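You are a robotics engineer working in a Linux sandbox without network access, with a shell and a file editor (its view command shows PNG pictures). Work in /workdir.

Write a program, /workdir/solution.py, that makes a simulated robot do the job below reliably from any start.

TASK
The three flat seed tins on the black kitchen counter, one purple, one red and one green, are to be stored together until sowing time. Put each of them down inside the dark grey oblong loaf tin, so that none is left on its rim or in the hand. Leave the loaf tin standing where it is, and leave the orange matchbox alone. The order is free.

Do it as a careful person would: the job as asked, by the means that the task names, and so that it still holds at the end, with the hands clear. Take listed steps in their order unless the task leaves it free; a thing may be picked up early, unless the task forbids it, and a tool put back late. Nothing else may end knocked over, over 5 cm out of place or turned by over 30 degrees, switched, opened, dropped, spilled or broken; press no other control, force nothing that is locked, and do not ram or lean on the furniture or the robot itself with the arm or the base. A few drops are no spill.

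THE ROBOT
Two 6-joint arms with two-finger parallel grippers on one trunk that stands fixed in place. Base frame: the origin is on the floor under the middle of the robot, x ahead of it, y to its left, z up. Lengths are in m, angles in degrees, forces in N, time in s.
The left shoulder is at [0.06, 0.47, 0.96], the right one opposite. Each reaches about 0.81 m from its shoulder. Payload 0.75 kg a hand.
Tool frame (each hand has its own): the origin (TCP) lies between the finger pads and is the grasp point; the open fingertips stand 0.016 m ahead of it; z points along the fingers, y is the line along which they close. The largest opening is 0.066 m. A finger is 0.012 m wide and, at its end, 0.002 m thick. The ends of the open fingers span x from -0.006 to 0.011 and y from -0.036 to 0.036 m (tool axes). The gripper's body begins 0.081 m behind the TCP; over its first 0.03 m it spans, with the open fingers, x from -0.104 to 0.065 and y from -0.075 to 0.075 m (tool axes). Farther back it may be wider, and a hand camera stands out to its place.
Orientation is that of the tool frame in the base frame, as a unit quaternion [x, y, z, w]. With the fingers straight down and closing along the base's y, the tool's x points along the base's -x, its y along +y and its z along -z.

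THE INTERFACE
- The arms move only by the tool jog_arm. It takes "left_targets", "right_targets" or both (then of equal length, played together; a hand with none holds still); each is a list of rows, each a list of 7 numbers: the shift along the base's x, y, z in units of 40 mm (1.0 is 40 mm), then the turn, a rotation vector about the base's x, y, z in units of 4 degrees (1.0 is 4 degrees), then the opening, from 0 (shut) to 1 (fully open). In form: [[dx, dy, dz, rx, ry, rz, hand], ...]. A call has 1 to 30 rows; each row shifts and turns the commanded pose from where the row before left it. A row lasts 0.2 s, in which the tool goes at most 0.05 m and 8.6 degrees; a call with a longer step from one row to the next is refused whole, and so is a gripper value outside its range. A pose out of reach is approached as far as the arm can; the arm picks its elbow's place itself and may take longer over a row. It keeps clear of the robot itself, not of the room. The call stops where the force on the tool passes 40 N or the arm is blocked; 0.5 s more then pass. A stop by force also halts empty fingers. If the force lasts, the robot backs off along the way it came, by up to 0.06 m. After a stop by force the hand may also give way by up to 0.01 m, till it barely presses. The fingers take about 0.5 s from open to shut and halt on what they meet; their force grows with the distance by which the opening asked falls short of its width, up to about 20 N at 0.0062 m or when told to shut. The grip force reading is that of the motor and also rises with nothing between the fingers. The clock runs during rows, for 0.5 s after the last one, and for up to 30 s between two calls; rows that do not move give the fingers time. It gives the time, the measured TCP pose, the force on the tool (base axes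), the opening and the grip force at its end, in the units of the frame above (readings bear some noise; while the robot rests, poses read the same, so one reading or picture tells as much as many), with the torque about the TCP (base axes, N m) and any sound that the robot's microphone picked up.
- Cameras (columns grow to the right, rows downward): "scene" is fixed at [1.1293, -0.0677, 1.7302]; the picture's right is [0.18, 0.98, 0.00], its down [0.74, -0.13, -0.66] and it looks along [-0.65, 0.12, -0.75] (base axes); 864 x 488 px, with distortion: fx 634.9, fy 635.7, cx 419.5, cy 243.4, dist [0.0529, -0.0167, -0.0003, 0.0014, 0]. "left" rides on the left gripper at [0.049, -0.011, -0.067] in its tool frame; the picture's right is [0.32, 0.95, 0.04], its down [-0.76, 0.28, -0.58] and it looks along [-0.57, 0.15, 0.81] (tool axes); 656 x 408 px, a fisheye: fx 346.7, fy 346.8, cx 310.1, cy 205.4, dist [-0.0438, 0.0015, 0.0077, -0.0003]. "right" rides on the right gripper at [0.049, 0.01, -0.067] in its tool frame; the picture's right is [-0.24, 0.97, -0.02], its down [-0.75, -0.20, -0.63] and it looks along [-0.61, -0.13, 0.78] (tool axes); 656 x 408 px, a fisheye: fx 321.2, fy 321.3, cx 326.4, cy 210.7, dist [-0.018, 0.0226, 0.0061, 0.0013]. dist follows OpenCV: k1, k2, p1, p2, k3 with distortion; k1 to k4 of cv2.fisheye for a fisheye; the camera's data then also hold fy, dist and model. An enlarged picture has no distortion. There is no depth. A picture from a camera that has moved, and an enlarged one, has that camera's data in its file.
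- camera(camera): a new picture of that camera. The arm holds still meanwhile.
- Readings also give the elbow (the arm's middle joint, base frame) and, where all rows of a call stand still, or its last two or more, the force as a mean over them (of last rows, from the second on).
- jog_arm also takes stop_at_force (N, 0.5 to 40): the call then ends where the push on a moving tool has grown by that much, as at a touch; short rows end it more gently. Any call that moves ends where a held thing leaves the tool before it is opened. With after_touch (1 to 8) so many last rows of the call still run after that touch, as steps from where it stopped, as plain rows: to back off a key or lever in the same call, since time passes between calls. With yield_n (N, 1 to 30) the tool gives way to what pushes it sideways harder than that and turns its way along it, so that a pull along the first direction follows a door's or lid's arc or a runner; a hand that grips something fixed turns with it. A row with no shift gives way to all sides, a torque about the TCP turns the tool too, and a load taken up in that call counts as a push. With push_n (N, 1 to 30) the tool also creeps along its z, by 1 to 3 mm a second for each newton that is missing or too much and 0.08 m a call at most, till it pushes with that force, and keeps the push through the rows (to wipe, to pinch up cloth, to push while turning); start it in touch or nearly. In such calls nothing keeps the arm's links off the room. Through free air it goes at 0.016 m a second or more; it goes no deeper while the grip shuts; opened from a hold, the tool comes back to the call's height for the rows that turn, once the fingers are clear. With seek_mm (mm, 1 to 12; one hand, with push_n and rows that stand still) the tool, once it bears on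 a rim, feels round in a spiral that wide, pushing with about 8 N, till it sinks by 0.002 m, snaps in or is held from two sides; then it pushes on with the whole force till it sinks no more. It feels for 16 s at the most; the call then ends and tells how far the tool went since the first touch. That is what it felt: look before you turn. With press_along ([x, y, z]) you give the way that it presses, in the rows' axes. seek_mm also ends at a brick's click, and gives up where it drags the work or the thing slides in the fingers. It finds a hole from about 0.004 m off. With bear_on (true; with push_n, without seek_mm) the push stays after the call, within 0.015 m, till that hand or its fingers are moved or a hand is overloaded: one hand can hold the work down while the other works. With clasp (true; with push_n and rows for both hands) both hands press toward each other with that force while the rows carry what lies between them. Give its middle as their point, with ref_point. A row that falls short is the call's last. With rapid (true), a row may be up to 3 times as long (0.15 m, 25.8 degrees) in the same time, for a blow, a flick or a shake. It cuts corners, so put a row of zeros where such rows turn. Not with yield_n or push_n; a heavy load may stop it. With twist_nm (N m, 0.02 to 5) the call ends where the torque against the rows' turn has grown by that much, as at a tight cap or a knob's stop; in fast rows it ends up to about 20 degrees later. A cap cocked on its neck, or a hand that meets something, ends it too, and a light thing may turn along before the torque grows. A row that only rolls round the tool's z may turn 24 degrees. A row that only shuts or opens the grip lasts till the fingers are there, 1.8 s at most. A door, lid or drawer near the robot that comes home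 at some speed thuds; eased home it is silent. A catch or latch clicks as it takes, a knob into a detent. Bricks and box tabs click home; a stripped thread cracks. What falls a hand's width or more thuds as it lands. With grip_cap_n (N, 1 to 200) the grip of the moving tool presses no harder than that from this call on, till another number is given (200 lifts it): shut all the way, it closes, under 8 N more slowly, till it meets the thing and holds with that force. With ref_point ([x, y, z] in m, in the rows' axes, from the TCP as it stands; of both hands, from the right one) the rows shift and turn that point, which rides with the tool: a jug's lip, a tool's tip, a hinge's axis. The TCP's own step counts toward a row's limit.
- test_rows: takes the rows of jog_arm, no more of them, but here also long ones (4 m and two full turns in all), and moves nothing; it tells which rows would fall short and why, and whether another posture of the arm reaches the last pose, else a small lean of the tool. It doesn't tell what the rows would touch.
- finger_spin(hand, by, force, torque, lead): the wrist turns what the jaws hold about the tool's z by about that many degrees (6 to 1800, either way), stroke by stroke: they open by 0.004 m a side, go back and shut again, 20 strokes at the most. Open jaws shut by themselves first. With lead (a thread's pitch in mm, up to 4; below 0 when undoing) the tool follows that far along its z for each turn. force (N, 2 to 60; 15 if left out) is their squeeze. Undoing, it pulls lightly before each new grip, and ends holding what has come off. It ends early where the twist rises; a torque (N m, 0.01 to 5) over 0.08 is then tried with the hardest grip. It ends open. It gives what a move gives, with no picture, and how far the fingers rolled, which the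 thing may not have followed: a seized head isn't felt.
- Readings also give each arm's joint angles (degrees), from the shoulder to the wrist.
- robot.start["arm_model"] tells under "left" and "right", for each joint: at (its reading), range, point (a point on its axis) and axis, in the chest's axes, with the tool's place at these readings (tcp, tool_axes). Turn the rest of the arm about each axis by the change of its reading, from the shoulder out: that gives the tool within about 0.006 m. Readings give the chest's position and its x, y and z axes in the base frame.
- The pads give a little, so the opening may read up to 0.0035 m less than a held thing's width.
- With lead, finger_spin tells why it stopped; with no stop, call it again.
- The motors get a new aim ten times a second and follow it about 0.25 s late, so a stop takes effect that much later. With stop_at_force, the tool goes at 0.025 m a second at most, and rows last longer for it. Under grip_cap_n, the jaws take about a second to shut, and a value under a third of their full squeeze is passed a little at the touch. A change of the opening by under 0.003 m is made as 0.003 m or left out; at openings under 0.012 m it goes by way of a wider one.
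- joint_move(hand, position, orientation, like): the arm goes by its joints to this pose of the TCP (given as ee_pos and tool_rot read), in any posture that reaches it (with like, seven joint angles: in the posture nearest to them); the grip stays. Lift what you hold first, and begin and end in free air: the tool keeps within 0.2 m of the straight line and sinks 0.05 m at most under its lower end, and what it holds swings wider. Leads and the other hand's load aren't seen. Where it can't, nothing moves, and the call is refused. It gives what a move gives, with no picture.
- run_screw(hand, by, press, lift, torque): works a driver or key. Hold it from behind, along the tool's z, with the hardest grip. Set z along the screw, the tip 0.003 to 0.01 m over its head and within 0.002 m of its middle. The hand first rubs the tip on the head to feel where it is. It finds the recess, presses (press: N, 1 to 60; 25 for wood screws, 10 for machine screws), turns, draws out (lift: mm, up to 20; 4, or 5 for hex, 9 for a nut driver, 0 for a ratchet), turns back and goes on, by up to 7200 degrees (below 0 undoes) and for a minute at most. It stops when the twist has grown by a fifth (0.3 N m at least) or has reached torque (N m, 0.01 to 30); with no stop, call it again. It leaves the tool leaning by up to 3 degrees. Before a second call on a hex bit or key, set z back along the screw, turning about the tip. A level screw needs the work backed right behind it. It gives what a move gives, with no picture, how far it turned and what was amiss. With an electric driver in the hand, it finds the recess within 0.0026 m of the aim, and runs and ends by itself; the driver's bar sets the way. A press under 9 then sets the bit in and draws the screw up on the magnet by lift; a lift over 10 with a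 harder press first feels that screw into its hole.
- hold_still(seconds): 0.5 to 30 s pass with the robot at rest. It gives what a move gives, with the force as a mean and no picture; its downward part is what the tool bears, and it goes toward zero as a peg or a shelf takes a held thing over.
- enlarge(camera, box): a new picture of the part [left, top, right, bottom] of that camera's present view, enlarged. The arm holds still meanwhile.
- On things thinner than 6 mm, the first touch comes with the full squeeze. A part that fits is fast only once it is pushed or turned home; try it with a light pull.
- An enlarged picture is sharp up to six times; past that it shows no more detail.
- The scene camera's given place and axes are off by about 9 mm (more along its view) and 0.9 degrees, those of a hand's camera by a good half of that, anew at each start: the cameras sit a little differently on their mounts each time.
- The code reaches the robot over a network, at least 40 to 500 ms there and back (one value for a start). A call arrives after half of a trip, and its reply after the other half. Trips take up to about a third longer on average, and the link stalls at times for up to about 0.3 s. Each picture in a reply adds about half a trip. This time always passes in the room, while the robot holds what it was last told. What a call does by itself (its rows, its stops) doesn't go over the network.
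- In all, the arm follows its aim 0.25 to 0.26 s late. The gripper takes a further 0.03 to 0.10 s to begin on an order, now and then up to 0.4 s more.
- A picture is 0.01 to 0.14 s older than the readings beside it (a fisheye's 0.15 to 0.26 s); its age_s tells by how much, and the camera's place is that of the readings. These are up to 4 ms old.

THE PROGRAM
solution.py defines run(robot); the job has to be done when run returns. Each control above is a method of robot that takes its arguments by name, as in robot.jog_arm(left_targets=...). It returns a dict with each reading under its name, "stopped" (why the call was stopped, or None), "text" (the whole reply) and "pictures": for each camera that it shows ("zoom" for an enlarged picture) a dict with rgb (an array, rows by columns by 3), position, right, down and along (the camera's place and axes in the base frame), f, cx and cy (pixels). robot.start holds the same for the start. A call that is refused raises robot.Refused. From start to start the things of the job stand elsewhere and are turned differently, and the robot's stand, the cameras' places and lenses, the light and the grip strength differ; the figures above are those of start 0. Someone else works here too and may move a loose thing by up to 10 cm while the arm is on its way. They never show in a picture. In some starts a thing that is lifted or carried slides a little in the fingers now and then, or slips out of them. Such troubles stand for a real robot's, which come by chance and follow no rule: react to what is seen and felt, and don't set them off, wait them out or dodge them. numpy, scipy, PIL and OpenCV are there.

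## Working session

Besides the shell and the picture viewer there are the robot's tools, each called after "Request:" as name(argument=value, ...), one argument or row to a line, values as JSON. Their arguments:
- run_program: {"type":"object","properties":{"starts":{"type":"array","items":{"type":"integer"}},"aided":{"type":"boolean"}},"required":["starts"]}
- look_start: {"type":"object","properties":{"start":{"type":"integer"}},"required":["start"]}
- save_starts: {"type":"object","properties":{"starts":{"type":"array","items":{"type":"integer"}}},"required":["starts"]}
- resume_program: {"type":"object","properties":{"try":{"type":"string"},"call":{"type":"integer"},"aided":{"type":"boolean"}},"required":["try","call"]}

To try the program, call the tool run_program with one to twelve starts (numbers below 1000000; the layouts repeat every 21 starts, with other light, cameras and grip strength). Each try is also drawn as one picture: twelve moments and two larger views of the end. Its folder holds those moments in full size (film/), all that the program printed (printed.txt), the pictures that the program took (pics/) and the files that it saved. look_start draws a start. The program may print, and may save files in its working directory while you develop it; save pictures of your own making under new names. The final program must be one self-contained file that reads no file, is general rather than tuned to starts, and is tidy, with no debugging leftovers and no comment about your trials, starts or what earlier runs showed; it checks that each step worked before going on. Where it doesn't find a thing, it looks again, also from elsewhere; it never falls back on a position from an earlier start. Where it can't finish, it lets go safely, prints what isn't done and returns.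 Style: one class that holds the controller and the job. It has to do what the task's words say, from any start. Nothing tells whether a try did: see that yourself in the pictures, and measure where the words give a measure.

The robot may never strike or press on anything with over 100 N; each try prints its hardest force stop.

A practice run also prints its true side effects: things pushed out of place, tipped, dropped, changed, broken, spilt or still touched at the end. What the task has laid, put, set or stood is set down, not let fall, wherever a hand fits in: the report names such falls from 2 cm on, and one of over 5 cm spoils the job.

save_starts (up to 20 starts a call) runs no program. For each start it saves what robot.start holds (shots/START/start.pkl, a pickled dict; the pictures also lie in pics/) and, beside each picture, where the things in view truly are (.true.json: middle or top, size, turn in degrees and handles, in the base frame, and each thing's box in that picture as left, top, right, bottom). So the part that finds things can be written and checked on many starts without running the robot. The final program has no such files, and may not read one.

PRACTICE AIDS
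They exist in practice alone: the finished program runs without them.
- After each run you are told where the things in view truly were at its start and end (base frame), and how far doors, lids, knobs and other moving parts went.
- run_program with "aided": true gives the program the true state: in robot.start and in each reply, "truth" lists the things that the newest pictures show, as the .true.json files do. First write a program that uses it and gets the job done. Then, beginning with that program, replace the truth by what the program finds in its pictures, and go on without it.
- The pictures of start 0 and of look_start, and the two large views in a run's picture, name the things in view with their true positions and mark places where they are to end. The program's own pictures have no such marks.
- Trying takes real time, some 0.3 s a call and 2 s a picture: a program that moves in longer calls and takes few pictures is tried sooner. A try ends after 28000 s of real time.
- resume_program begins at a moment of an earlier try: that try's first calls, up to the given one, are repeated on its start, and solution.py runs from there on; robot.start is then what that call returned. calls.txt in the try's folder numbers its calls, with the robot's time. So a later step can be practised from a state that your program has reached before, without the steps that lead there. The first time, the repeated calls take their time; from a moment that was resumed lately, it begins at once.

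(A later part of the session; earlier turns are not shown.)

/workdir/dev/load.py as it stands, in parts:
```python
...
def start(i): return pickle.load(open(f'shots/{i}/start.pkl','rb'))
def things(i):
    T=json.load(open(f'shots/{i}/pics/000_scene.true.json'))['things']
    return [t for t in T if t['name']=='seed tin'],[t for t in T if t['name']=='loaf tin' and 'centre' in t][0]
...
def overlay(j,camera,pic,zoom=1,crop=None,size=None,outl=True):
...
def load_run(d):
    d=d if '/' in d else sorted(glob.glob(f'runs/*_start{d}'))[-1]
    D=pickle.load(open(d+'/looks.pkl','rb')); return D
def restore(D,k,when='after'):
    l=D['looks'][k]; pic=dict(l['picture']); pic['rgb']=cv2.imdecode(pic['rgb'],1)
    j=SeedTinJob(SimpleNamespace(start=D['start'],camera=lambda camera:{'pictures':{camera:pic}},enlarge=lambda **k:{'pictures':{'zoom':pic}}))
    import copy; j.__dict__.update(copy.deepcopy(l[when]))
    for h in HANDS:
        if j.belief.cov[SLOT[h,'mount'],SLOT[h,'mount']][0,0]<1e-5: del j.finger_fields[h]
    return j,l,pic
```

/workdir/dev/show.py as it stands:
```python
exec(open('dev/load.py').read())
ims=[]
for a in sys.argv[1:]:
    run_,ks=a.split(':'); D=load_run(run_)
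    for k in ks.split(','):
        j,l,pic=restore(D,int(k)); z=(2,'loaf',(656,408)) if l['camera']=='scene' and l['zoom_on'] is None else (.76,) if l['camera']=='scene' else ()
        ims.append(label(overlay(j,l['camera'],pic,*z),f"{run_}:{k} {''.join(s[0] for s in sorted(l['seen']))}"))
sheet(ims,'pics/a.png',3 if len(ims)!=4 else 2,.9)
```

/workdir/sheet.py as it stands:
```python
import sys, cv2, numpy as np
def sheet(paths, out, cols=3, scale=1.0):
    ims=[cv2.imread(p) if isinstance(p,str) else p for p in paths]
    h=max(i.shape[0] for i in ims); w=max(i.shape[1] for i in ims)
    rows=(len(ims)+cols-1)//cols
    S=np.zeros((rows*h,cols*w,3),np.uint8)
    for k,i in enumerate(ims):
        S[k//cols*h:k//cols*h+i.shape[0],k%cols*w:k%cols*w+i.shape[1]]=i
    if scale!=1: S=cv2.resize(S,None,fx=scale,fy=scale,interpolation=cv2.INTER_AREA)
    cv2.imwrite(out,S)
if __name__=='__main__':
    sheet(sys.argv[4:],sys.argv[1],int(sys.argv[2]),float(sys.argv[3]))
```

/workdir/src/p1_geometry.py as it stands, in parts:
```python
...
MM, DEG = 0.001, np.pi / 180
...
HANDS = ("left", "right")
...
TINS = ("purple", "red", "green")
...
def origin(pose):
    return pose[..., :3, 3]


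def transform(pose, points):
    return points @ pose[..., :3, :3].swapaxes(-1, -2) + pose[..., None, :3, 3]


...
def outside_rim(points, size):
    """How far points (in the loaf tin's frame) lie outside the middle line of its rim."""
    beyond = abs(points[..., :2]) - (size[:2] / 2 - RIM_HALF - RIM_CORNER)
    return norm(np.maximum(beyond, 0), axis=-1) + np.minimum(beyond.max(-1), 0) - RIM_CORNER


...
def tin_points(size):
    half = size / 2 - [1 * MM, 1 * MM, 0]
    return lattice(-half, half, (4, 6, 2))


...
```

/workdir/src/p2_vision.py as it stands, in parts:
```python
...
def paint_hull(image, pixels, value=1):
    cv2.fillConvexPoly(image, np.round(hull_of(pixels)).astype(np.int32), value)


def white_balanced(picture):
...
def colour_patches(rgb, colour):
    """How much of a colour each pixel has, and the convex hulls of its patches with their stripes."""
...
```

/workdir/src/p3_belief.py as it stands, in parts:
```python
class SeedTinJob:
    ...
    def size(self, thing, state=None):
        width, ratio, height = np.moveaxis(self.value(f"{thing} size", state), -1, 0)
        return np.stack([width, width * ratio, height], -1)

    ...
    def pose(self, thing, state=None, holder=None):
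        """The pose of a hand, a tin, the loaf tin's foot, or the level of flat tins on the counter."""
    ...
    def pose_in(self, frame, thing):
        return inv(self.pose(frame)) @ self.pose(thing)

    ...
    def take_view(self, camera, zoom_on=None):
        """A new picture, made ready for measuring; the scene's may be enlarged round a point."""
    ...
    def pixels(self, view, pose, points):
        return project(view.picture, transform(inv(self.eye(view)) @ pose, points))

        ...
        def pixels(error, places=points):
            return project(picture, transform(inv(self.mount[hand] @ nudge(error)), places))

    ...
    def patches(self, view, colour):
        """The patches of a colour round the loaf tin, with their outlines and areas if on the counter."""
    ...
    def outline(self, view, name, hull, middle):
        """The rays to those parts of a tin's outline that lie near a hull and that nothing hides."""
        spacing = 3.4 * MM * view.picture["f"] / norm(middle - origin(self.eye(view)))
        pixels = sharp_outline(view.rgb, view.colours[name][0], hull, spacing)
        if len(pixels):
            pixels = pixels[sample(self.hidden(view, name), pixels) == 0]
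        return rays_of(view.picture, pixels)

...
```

View /workdir/pics/a.png

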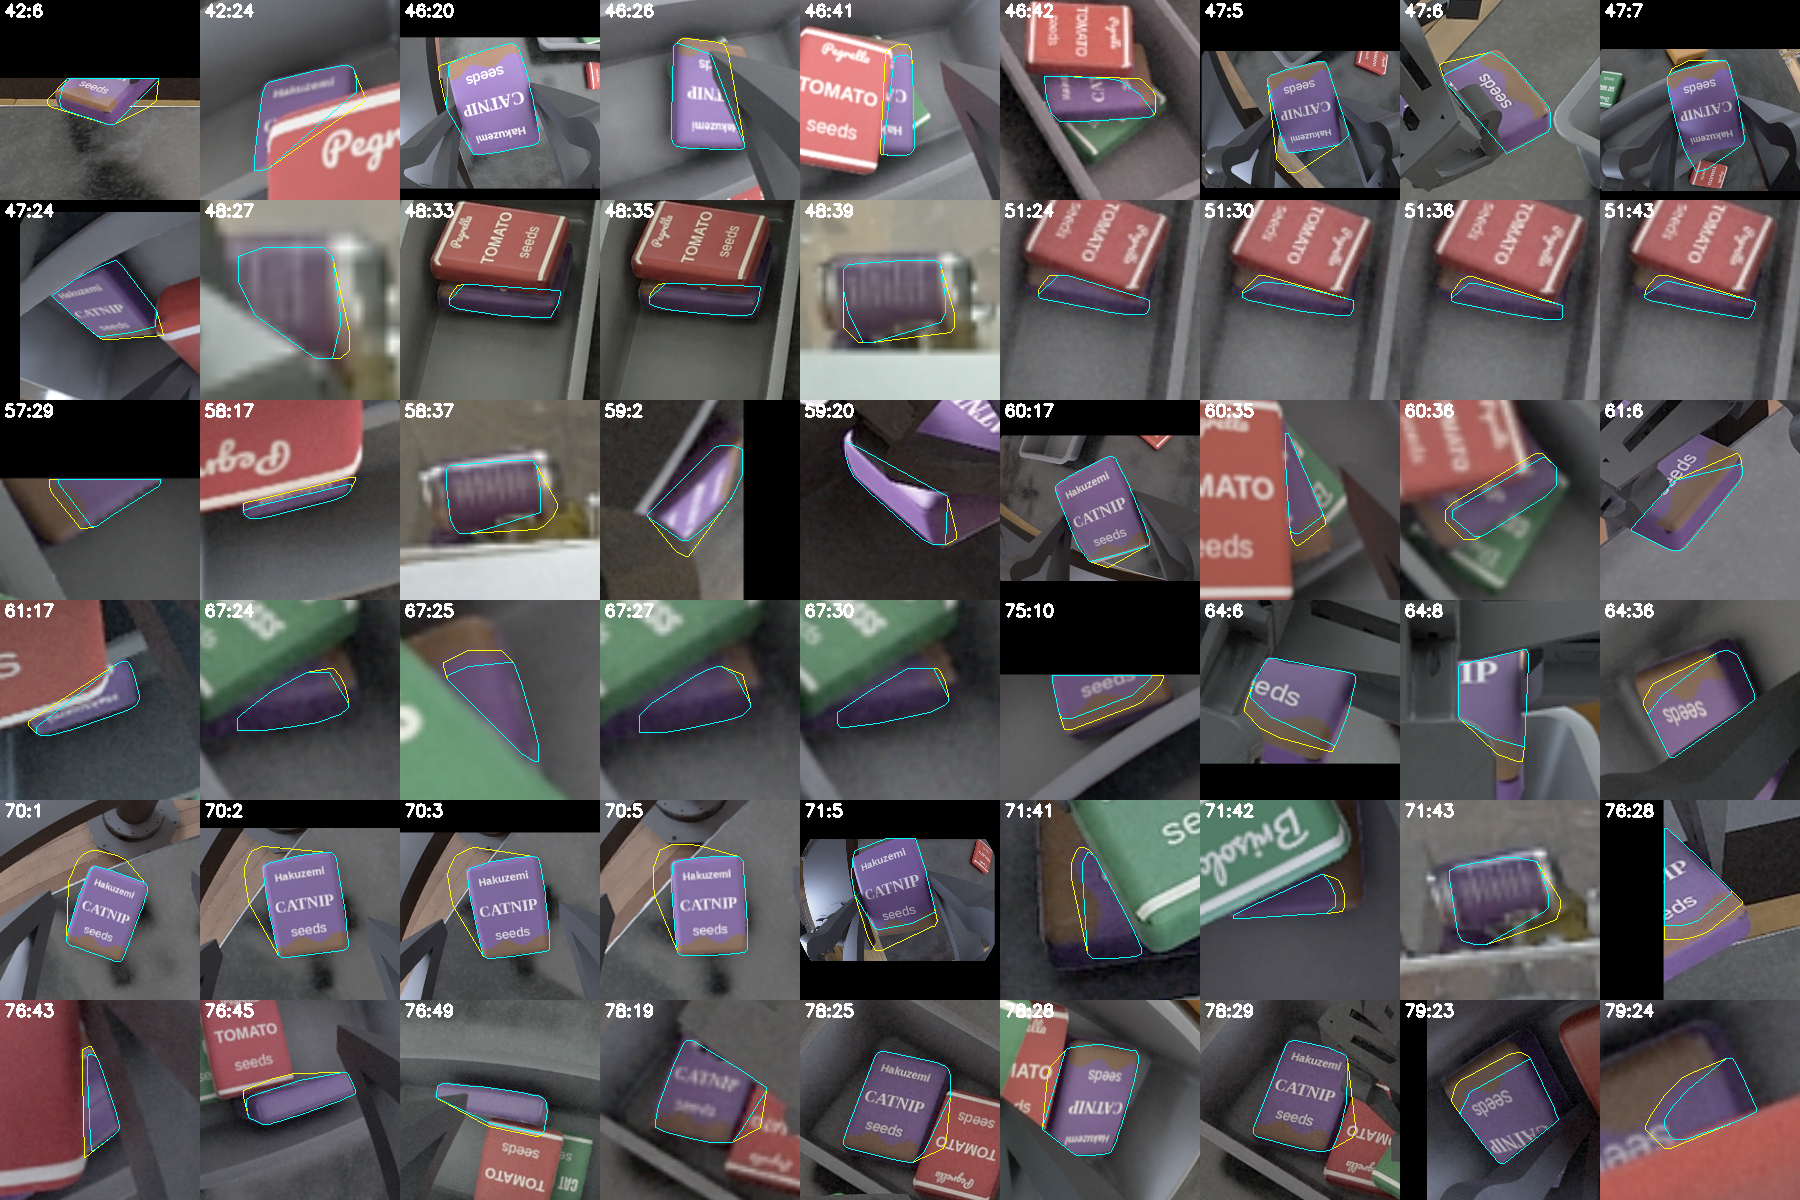

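```bash
cd /workdir && for s in 76 78; do tail -n 32 runs/026_start$s/log.txt | grep -v "move\|grip" | cut -c1-230 | tail -n 12; done; python3 - <<'E'
exec(open('dev/load.py').read())
import os
a=[]
for s in ('76','78'):
    D=load_run(s); n=len(D['looks']); j,l,pic=restore(D,n-1)
    for t in j.holder:
        local=j.pose_in('loaf',t); c=transform(local,tin_points(j.size('tin')))
        print(s,t,j.holder[t],origin(local)/MM,'out',round(outside_rim(c,j.size('loaf')).max()/MM,1),'z',c[:,2].min().round(3),c[:,2].max().round(3),j.size('loaf')/MM)
    print([ (t['centre'],t['tilt'],t['foot_top_z']) for t in l['truth'] if 'tin' in t['name'] and 'centre' in t])
    a.append(f'{s}:{n-4},{n-2},{n-1}')
os.system('python3 dev/show.py '+' '.join(a))
E
```

```text
 look 66 #198 scene  ['loaf', 'purple', 'red'] L/78/33/0 L/78/30/0 L/77/26/0 r/68/50/0 r/60/50/0 r/68/35/0 r/60/36/0 FLAT/p/32/17/0 t0.6
      err loaf 0.3 2.3 1.4 0.0 size -1.7 -1.4 -0.1 | r 0.4 -0.9 0.8 tilt 0 0 | p -32.5 -1.9 -22.9 tilt 90 0 | tin 54.3 74.1 18.2
STORE purple
 look 67 #201 left  ['green', 'loaf', 'red'] r/80/78/0 r/71/70/0 r/80/55/0 r/71/49/0 g/32/28/0 g/32/30/0 g/32/21/0 g/32/22/0 p/41/0/22 p/41/0/14 L/58/14/0 L/58/10/0 t0.3
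      err loaf 0.3 2.3 1.4 0.1 size -1.7 -1.5 -0.1 | g -0.1 -0.9 -0.3 tilt 0 1 | r 0.5 -0.8 0.8 tilt 0 0 | tin 54.3 74.1 18.2
 look 68 #202 scene  ['loaf', 'purple', 'red'] L/77/33/0 L/77/30/0 L/77/26/0 r/68/50/0 r/60/50/0 r/68/35/0 r/60/36/0 FLAT/p/31/18/0 t0.6
      err loaf 0.3 2.4 1.4 0.1 size -1.7 -1.5 -0.1 | r 0.5 -0.9 0.8 tilt 0 0 | p -30.7 -1.9 -22.9 tilt 90 0 | tin 54.3 74.1 18.2
STORE purple
 look 69 #205 left  ['green', 'loaf', 'red'] r/80/78/0 r/71/69/0 r/80/55/0 r/71/49/0 g/33/30/0 g/32/30/0 g/33/22/0 g/32/22/0 p/38/0/18 p/38/0/20 L/58/13/0 L/58/9/0 t0.2
      err loaf 0.3 2.3 1.4 0.0 size -1.7 -1.5 -0.1 | g -0.1 -0.8 -0.3 tilt 0 1 | r 0.5 -0.8 0.9 tilt 0 0 | tin 54.3 74.1 18.2
 look 70 #208 scene  ['loaf', 'red'] L/92/38/0 L/92/35/0 L/92/31/0 r/68/50/0 r/61/50/0 r/68/35/0 r/61/36/0 FLAT/p/32/0/0 t0.6
      err loaf 0.3 2.4 1.4 0.0 size -1.7 -1.5 -0.1 | r 0.5 -0.9 0.9 tilt 0 0 | tin 54.3 74.1 18.2
 look 35 #107 scene  ['green', 'loaf', 'purple'] L/92/32/0 L/92/28/0 L/92/24/0 g/52/0/0 g/71/62/0 g/79/68/0 g/52/0/0 g/71/47/3 g/79/53/4 p/73/0/0 p/78/69/0 p/73/34/2 p/78/51/1 r/68/0/1 r/48/0/2 FLAT/r/68/45/0 t1.0
      err loaf 3.3 1.8 11.4 -0.3 size -6.1 -3.2 -3.4 | p -0.9 -1.1 0.3 tilt 0 8 | g 1.3 -1.4 -0.9 tilt 22 18 | tin 55.7 75.7 18.5
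STORE red
 look 36 #110 right  ['red'] r/37/28/1 r/41/34/1 L/0/0/0 L/0/0/0 t0.1
      err loaf 3.4 1.8 11.3 -0.3 size -6.0 -3.2 -3.4 | r 197.2 -487.9 12.8 tilt 0 31 | tin 55.7 75.7 18.5
 look 37 #111 scene  ['green', 'loaf', 'purple'] L/92/31/0 L/92/28/0 L/92/24/0 g/52/0/0 g/71/62/0 g/79/69/0 g/52/0/0 g/71/47/3 g/79/53/4 p/73/46/0 p/78/70/0 p/73/35/2 p/78/51/1 r/68/0/1 r/51/0/4 FLAT/r/68/46/0 t1.0
      err loaf 3.4 1.8 11.1 -0.3 size -6.0 -3.2 -3.4 | p -0.9 -1.1 0.2 tilt 0 8 | g 1.3 -1.4 -1.1 tilt 22 18 | tin 55.7 75.7 18.5
STORE red
 look 38 #114 right  ['red'] r/49/35/1 L/0/0/0 L/0/0/0 t0.1
      err loaf 3.4 1.8 11.1 -0.3 size -6.0 -3.2 -3.4 | r 199.0 -490.3 12.7 tilt 0 31 | tin 55.7 75.7 18.5
 look 39 #118 scene  ['green', 'loaf', 'purple'] L/92/31/0 L/92/28/0 L/92/24/0 g/52/0/0 g/71/63/0 g/79/69/0 g/52/0/0 g/71/47/3 g/79/53/3 p/72/0/0 p/78/69/0 p/72/34/1 p/78/51/1 r/69/0/1 r/48/0/4 FLAT/r/69/44/0 t1.0
      err loaf 3.4 1.9 11.0 -0.3 size -5.9 -3.1 -3.5 | p -1.0 -1.1 0.2 tilt 0 8 | g 1.2 -1.5 -1.2 tilt 22 17 | tin 55.7 75.6 18.5
76 green loaf [ -8.1 -55.7  12.7] out -17.0 z 0.003 0.022 [130.5 251.3  72.9]
76 red loaf [ -8.8 -32.1  30.9] out -15.8 z 0.022 0.04 [130.5 251.3  72.9]
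[([0.533, 0.016, 0.938], 90, [0.91, 0.965]), ([0.506, 0.062, 0.936], 0, [0.927, 0.945]), ([0.483, 0.06, 0.919], 0, [0.91, 0.927])]
78 purple loaf [ -1.9 -62.2  14.2] out -16.2 z -0.001 0.029 [131.9 253.1  70.5]
78 green loaf [-3.5 57.7 22.8] out -19.8 z 0.006 0.04 [131.9 253.1  70.5]
78 red counter [-480.  -287.4   26.8] out 489.0 z -0.001 0.055 [131.9 253.1  70.5]
[([0.634, 0.371, 0.933], 0, [0.923, 0.943]), ([0.573, 0.373, 0.933], 0, [0.923, 0.943]), ([0.512, 0.376, 0.943], 22, [0.923, 0.963]), ([0.571, 0.375, 0.956], 0, [0.919, 0.993])]
```

View /workdir/pics/a.png

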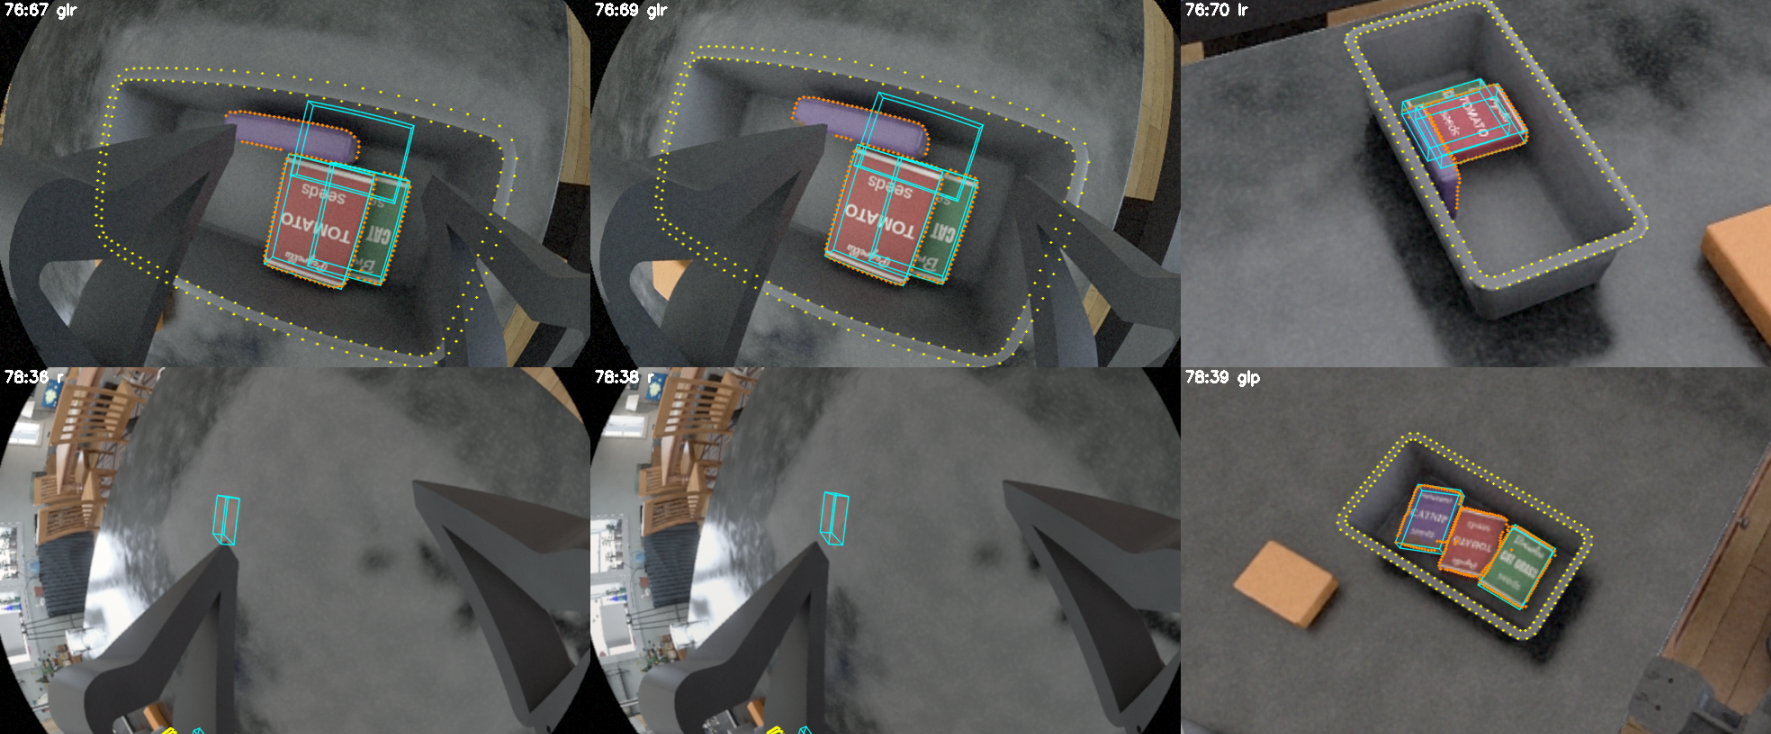

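```bash
cd /workdir && grep -n "look\|STORE\|SEARCH\|refound" runs/026_start78/log.txt | sed -n 10,30p | cut -c1-220; python3 - <<'E'
exec(open('dev/load.py').read())
D=load_run('78')
for k,l in enumerate(D['looks']):
    j,l,pic=restore(D,k)
    if 'red' in j.holder and norm(origin(j.pose_in('loaf','red')))>0.5 and k>8: break
print(k)
ims=[]
for kk in (k,36):
    j,l,pic=restore(D,kk)
    ims.append(overlay(j,l['camera'],pic)); ims.append(overlay(j,l['camera'],pic,5,'red',(656,408)))
    c=j.pixels(j.take_view(l['camera']),j.pose('red'),np.zeros((1,3)))[0].astype(int); print(c,pic['rgb'][c[1],c[0]])
sheet(ims,'pics/a.png',2,.9)
E
```

```text
35: look 8 #27 scene zoom ['green', 'loaf', 'red'] L/47/14/0 L/47/10/0 L/47/6/0 g/64/57/1 g/64/57/1 r/73/66/0 r/74/67/0 t0.5
39: look 9 #29 left  ['green', 'loaf', 'purple'] p/56/56/0 p/56/56/0 p/56/45/0 p/56/45/0 g/30/30/0 g/28/28/0 L/31/10/0 L/31/6/0 t0.2
41: look 10 #30 scene zoom ['green', 'loaf', 'red'] L/57/16/0 L/57/12/0 L/56/9/0 L/80/-11/2 L/64/-9/1 L/53/-4/0 g/62/55/0 g/61/54/0 r/74/64/0 r/74/67/0 t0.6
51: look 11 #37 left  ['green', 'loaf', 'purple', 'red'] p/76/76/0 p/74/74/0 p/76/53/0 p/74/52/0 r/22/22/0 r/22/22/0 g/31/30/1 g/31/29/1 L/41/13/0 L/41/9/0 t0.2
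53: look 12 #38 scene  ['green', 'loaf', 'red'] L/53/10/0 L/53/7/0 L/67/-5/4 g/52/0/0 g/54/42/0 g/52/36/0 FLAT/g/54/44/1 r/73/68/0 r/44/0/0 r/74/69/0 t0.8
55:STORE red
57: look 13 #41 left  ['purple', 'red'] r/65/64/1 r/65/64/1 p/45/45/1 p/41/41/1 p/45/31/0 p/41/29/0 L/0/0/0 L/0/0/0 t0.1
63: look 14 #46 left  ['red'] r/58/54/1 r/52/51/1 L/0/0/0 L/0/0/0 t0.1
67: look 15 #49 left  ['red'] r/66/65/1 r/64/63/1 L/0/0/0 L/0/0/0 t0.1
70: look 16 #51 left  ['red'] r/55/50/7 r/53/48/6 L/0/0/0 L/0/0/0 t0.1
75: look 17 #54 left  ['red'] r/50/0/4 r/50/41/3 r/50/26/1 r/50/36/1 L/0/0/0 L/0/0/0 t0.2
77: look 18 #55 scene zoom ['green', 'loaf', 'purple'] L/92/35/0 L/92/31/0 L/92/28/0 g/70/59/0 g/77/61/0 p/77/69/1 p/78/73/1 p/77/49/0 p/78/52/0 t0.5
85: look 19 #61 scene  ['green', 'loaf', 'purple', 'red'] L/54/15/0 L/54/11/0 L/54/8/0 g/52/0/0 g/84/71/1 g/85/67/1 FLAT/g/84/64/1 p/24/0/0 p/28/0/0 p/24/17/1 p/28/19/1 FLAT/r/48/28/0 t0.9
87:STORE green
89: look 20 #64 left  ['green', 'loaf'] g/74/74/0 g/74/73/0 r/20/0/0 L/31/7/0 L/31/4/0 t0.2
95: look 21 #70 left  ['green'] g/61/60/0 g/58/58/0 L/0/0/0 L/0/0/0 t0.1
98: look 22 #72 left  ['green'] g/69/64/0 g/63/61/0 L/0/0/0 L/0/0/0 t0.1
101: look 23 #74 left  ['green'] g/66/65/1 g/63/62/1 L/0/0/0 L/0/0/0 t0.1
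106: look 24 #77 left  ['green', 'loaf'] g/51/47/4 g/54/50/4 g/51/39/0 g/54/41/0 r/26/0/0 L/36/16/0 L/36/13/0 t0.2
108: look 25 #78 scene zoom ['loaf', 'purple'] L/80/27/0 L/80/24/0 L/80/20/0 p/55/36/6 p/64/58/4 p/55/27/2 p/64/42/1 r/77/0/0 FLAT/r/77/64/0 ANY/r/77/64/1 t1.3
112: look 26 #82 left  ['green', 'loaf', 'purple'] g/52/0/2 g/55/0/2 g/52/37/1 g/55/40/0 p/43/34/2 p/43/32/2 p/43/28/0 p/43/27/0 L/38/10/0 L/38/6/0 t0.2
19
[372 146] [87 63 56]
[249 167] [100  85  81]
```

View /workdir/pics/a.png

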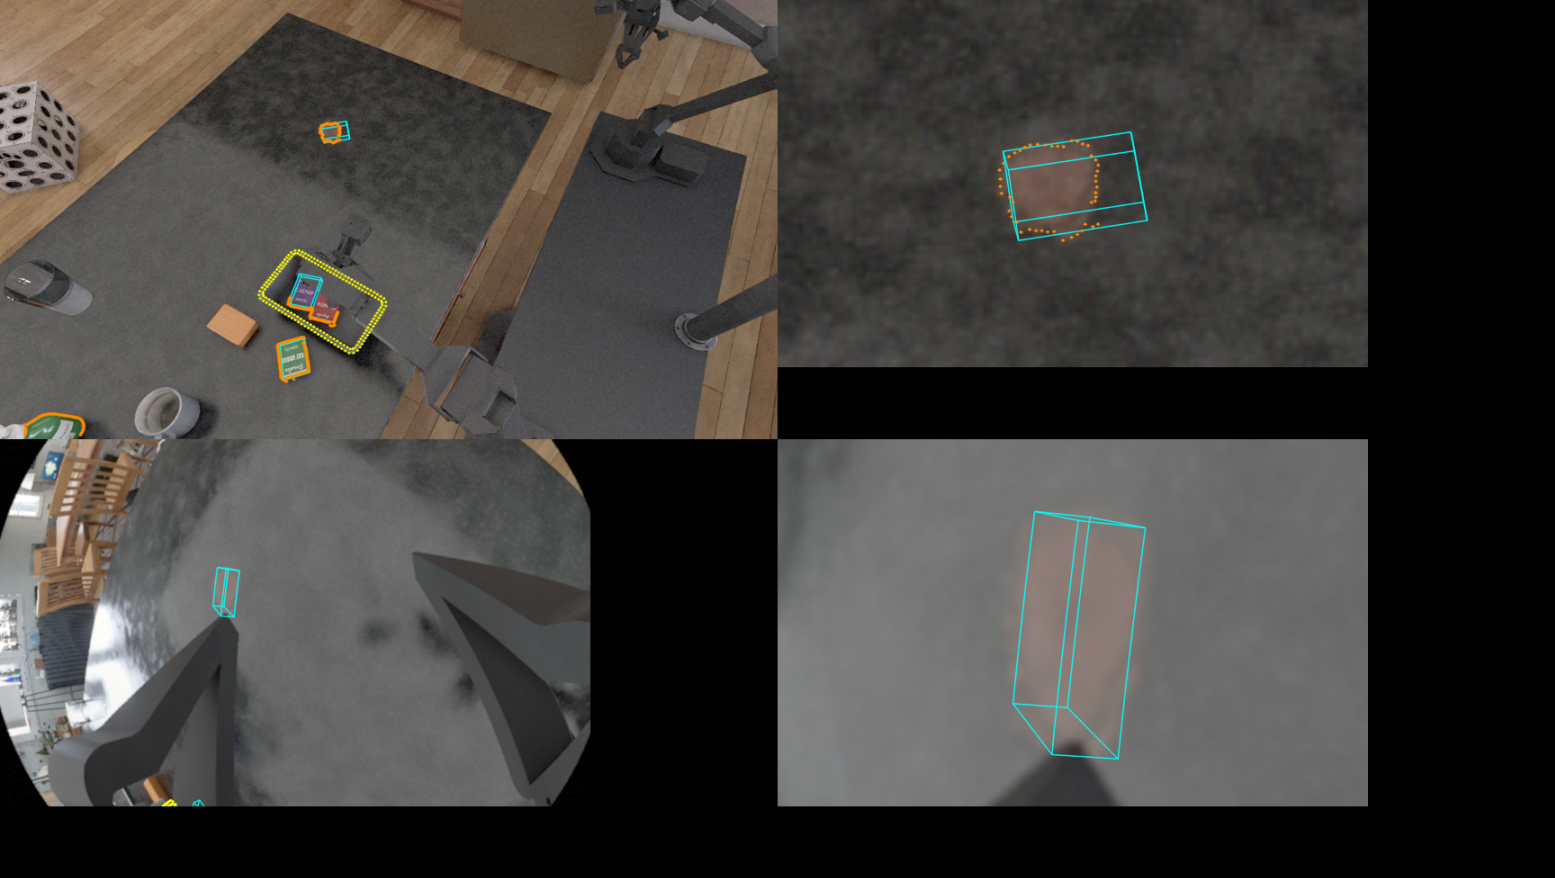

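```bash
cd /workdir && cat > dev/t_sat.py <<'E'
exec(open('dev/load.py').read())
from multiprocessing import Pool
def one(d):
    D=load_run(d); out=[]
    for k in range(len(D['looks'])):
        j,l,pic=restore(D,k); j.finger_fields={}; v=j.take_view(l['camera'],l['zoom_on']); hsv=cv2.cvtColor(v.rgb,cv2.COLOR_RGB2HSV)
        for n in TINS:
            if n not in j.holder or j.holder[n] in HANDS: continue
            for p in j.patches(v,n)[:4]:
                r=j.outline(v,n,p.hull,p.middle)
                if len(r)<30: continue
                m=np.zeros(v.shade.shape,np.uint8); paint_hull(m,p.hull)
                real=norm((p.middle-origin(j.pose(n)))[:2])<0.035
                out.append((d[5:],k,'c' if v.coarse else 'z' if v.camera=='scene' else 'h',n,real,np.percentile(hsv[...,1][m>0],85),len(r),p.area))
    return out
R=sum(Pool(2).map(one,sorted(sum([glob.glob(g) for g in sys.argv[1:]],[]))),[]); pickle.dump(R,open('/tmp/sat.pkl','wb'))
np.set_printoptions(precision=2)
for c in 'czh':
    for n in TINS:
        for real in (True,False):
            s=np.array([r[5] for r in R if r[2]==c and r[3]==n and r[4]==real])
            if len(s): print(c,n,real,len(s),np.percentile(s,[0,1,5,25,50,75,95,100]))
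print([(r[0],r[1],r[2],r[3],round(r[5],2)) for r in sorted([r for r in R if r[4]],key=lambda r:r[5])[:14]])
E
time OMP_NUM_THREADS=1 python3 dev/t_sat.py 'runs/01[89]*' 'runs/021*' 'runs/026*'
```

```text
c purple True 229 [0.34 0.34 0.36 0.39 0.42 0.48 0.51 0.65]
c red True 258 [0.36 0.55 0.56 0.61 0.63 0.7  0.73 0.77]
c red False 46 [0.32 0.32 0.33 0.36 0.44 0.45 0.59 0.63]
c green True 257 [0.32 0.32 0.34 0.36 0.39 0.45 0.46 0.52]
c green False 19 [0.37 0.39 0.48 0.5  0.53 0.6  0.61 0.61]
z purple True 245 [0.35 0.35 0.37 0.4  0.42 0.46 0.51 0.63]
z purple False 1 [0.54 0.54 0.54 0.54 0.54 0.54 0.54 0.54]
z red True 249 [0.55 0.56 0.58 0.61 0.64 0.69 0.76 0.77]
z red False 22 [0.32 0.32 0.32 0.34 0.42 0.45 0.6  0.61]
z green True 229 [0.35 0.36 0.36 0.38 0.39 0.41 0.47 0.48]
h purple True 496 [0.29 0.35 0.38 0.41 0.43 0.46 0.5  0.62]
h purple False 17 [0.34 0.34 0.34 0.35 0.36 0.42 0.57 0.65]
h red True 529 [0.22 0.53 0.57 0.61 0.63 0.67 0.72 0.89]
h red False 47 [0.21 0.26 0.32 0.4  0.43 0.5  0.65 0.68]
h green True 466 [0.29 0.33 0.34 0.37 0.39 0.42 0.5  0.7 ]
h green False 4 [0.39 0.39 0.39 0.42 0.45 0.48 0.49 0.5 ]
[('026_start78', 34, 'h', 'red', np.float32(0.22)), ('026_start78', 32, 'h', 'red', np.float32(0.24)), ('018_start37', 5, 'h', 'green', np.float32(0.29)), ('021_start68', 29, 'h', 'purple', np.float32(0.29)), ('019_start48', 2, 'h', 'red', np.float32(0.29)), ('019_start48', 5, 'h', 'red', np.float32(0.3)), ('021_start68', 31, 'h', 'purple', np.float32(0.3)), ('021_start68', 7, 'h', 'purple', np.float32(0.31)), ('021_start68', 8, 'h', 'purple', np.float32(0.31)), ('021_start68', 16, 'h', 'purple', np.float32(0.32)), ('019_start46', 14, 'h', 'green', np.float32(0.32)), ('018_start40', 0, 'c', 'green', np.float32(0.32)), ('018_start40', 26, 'c', 'green',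 np.float32(0.32)), ('018_start40', 13, 'c', 'green', np.float32(0.32))]
real	2m0.687s
user	3m42.408s
sys	0m1.752s
```

```bash
cd /workdir && python3 - <<'E'
exec(open('dev/load.py').read())
S=[]
for i in range(100):
    T,lf=things(i); pic=start(i)['pictures']['scene']; rgb=white_balanced(pic); hsv=cv2.cvtColor(rgb,cv2.COLOR_RGB2HSV)
    row=[]
    for n in TINS:
        best=np.nan
        for h in colour_patches(rgb,n)[1]:
            c=h.mean(0)
            if any(t['box'][0]<c[0]<t['box'][2] and t['box'][1]<c[1]<t['box'][3] for t in T) and np.isnan(best) and np.ptp(h,axis=0).max()<120:
                m=np.zeros(rgb.shape[:2],np.uint8); paint_hull(m,h); best=np.percentile(hsv[...,1][m>0],90)
        row.append(best)
    S.append(row)
S=np.array(S); np.set_printoptions(precision=2)
for k in range(3): o=np.argsort(S[:,k]); print(TINS[k],o[:6],S[o[:6],k],np.isnan(S[:,k]).sum())
E
cat dev/t_first.py
```

```text
exec(open('dev/load.py').read())
for i in range(int(sys.argv[1]),int(sys.argv[2])):
    s=start(i); j=SeedTinJob(SimpleNamespace(start=s,camera=lambda camera:s)); T,lf=things(i%21); t=time.time()
    seen=j.look('scene'); e=origin(j.pose('loaf'))[:2]-lf['centre'][:2]
    E=[(norm(origin(j.pose(n))[:2]-t_['centre'][:2]-e)/MM,abs((j.value(n)[3]/DEG-t_['yaw']+90)%180-90)) for n,t_ in zip(TINS,T) if n in seen]
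    bad=len(seen)<4 or np.max(np.array(E)*[1,3])>13
    if bad: print(i,set(TINS+('loaf',))-seen,np.array(E).ravel(),'mb',j.matchbox is not None,round(time.time()-t,1))Traceback (most recent call last):
  File "<stdin>", line 4, in <module>
  File "<string>", line 8, in things
IndexError: list index out of range
```

```bash
cd /workdir && python3 - <<'E'
exec(open('dev/load.py').read())
S=[]
for i in range(100):
    T=[t for t in json.load(open(f'shots/{i}/pics/000_scene.true.json'))['things'] if t['name']=='seed tin']; pic=start(i)['pictures']['scene']; rgb=white_balanced(pic); hsv=cv2.cvtColor(rgb,cv2.COLOR_RGB2HSV)
    row=[]
    for n in TINS:
        best=np.nan
        for h in colour_patches(rgb,n)[1]:
            c=h.mean(0)
            if any(t['box'][0]<c[0]<t['box'][2] and t['box'][1]<c[1]<t['box'][3] for t in T) and np.isnan(best) and np.ptp(h,axis=0).max()<120:
                m=np.zeros(rgb.shape[:2],np.uint8); paint_hull(m,h); best=np.percentile(hsv[...,1][m>0],90)
        row.append(best)
    S.append(row)
S=np.array(S); np.set_printoptions(precision=2)
for k in range(3): o=np.argsort(S[:,k]); print(TINS[k],o[:6],S[o[:6],k],np.isnan(S[:,k]).sum())
E
```

```text
purple [24 95 45 60 50 80] [0.35 0.37 0.38 0.39 0.39 0.39] 0
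red [60 96 38 22 15 72] [0.56 0.57 0.58 0.58 0.58 0.59] 0
green [ 8 40 64 22 95 79] [0.31 0.33 0.34 0.35 0.35 0.36] 0
```

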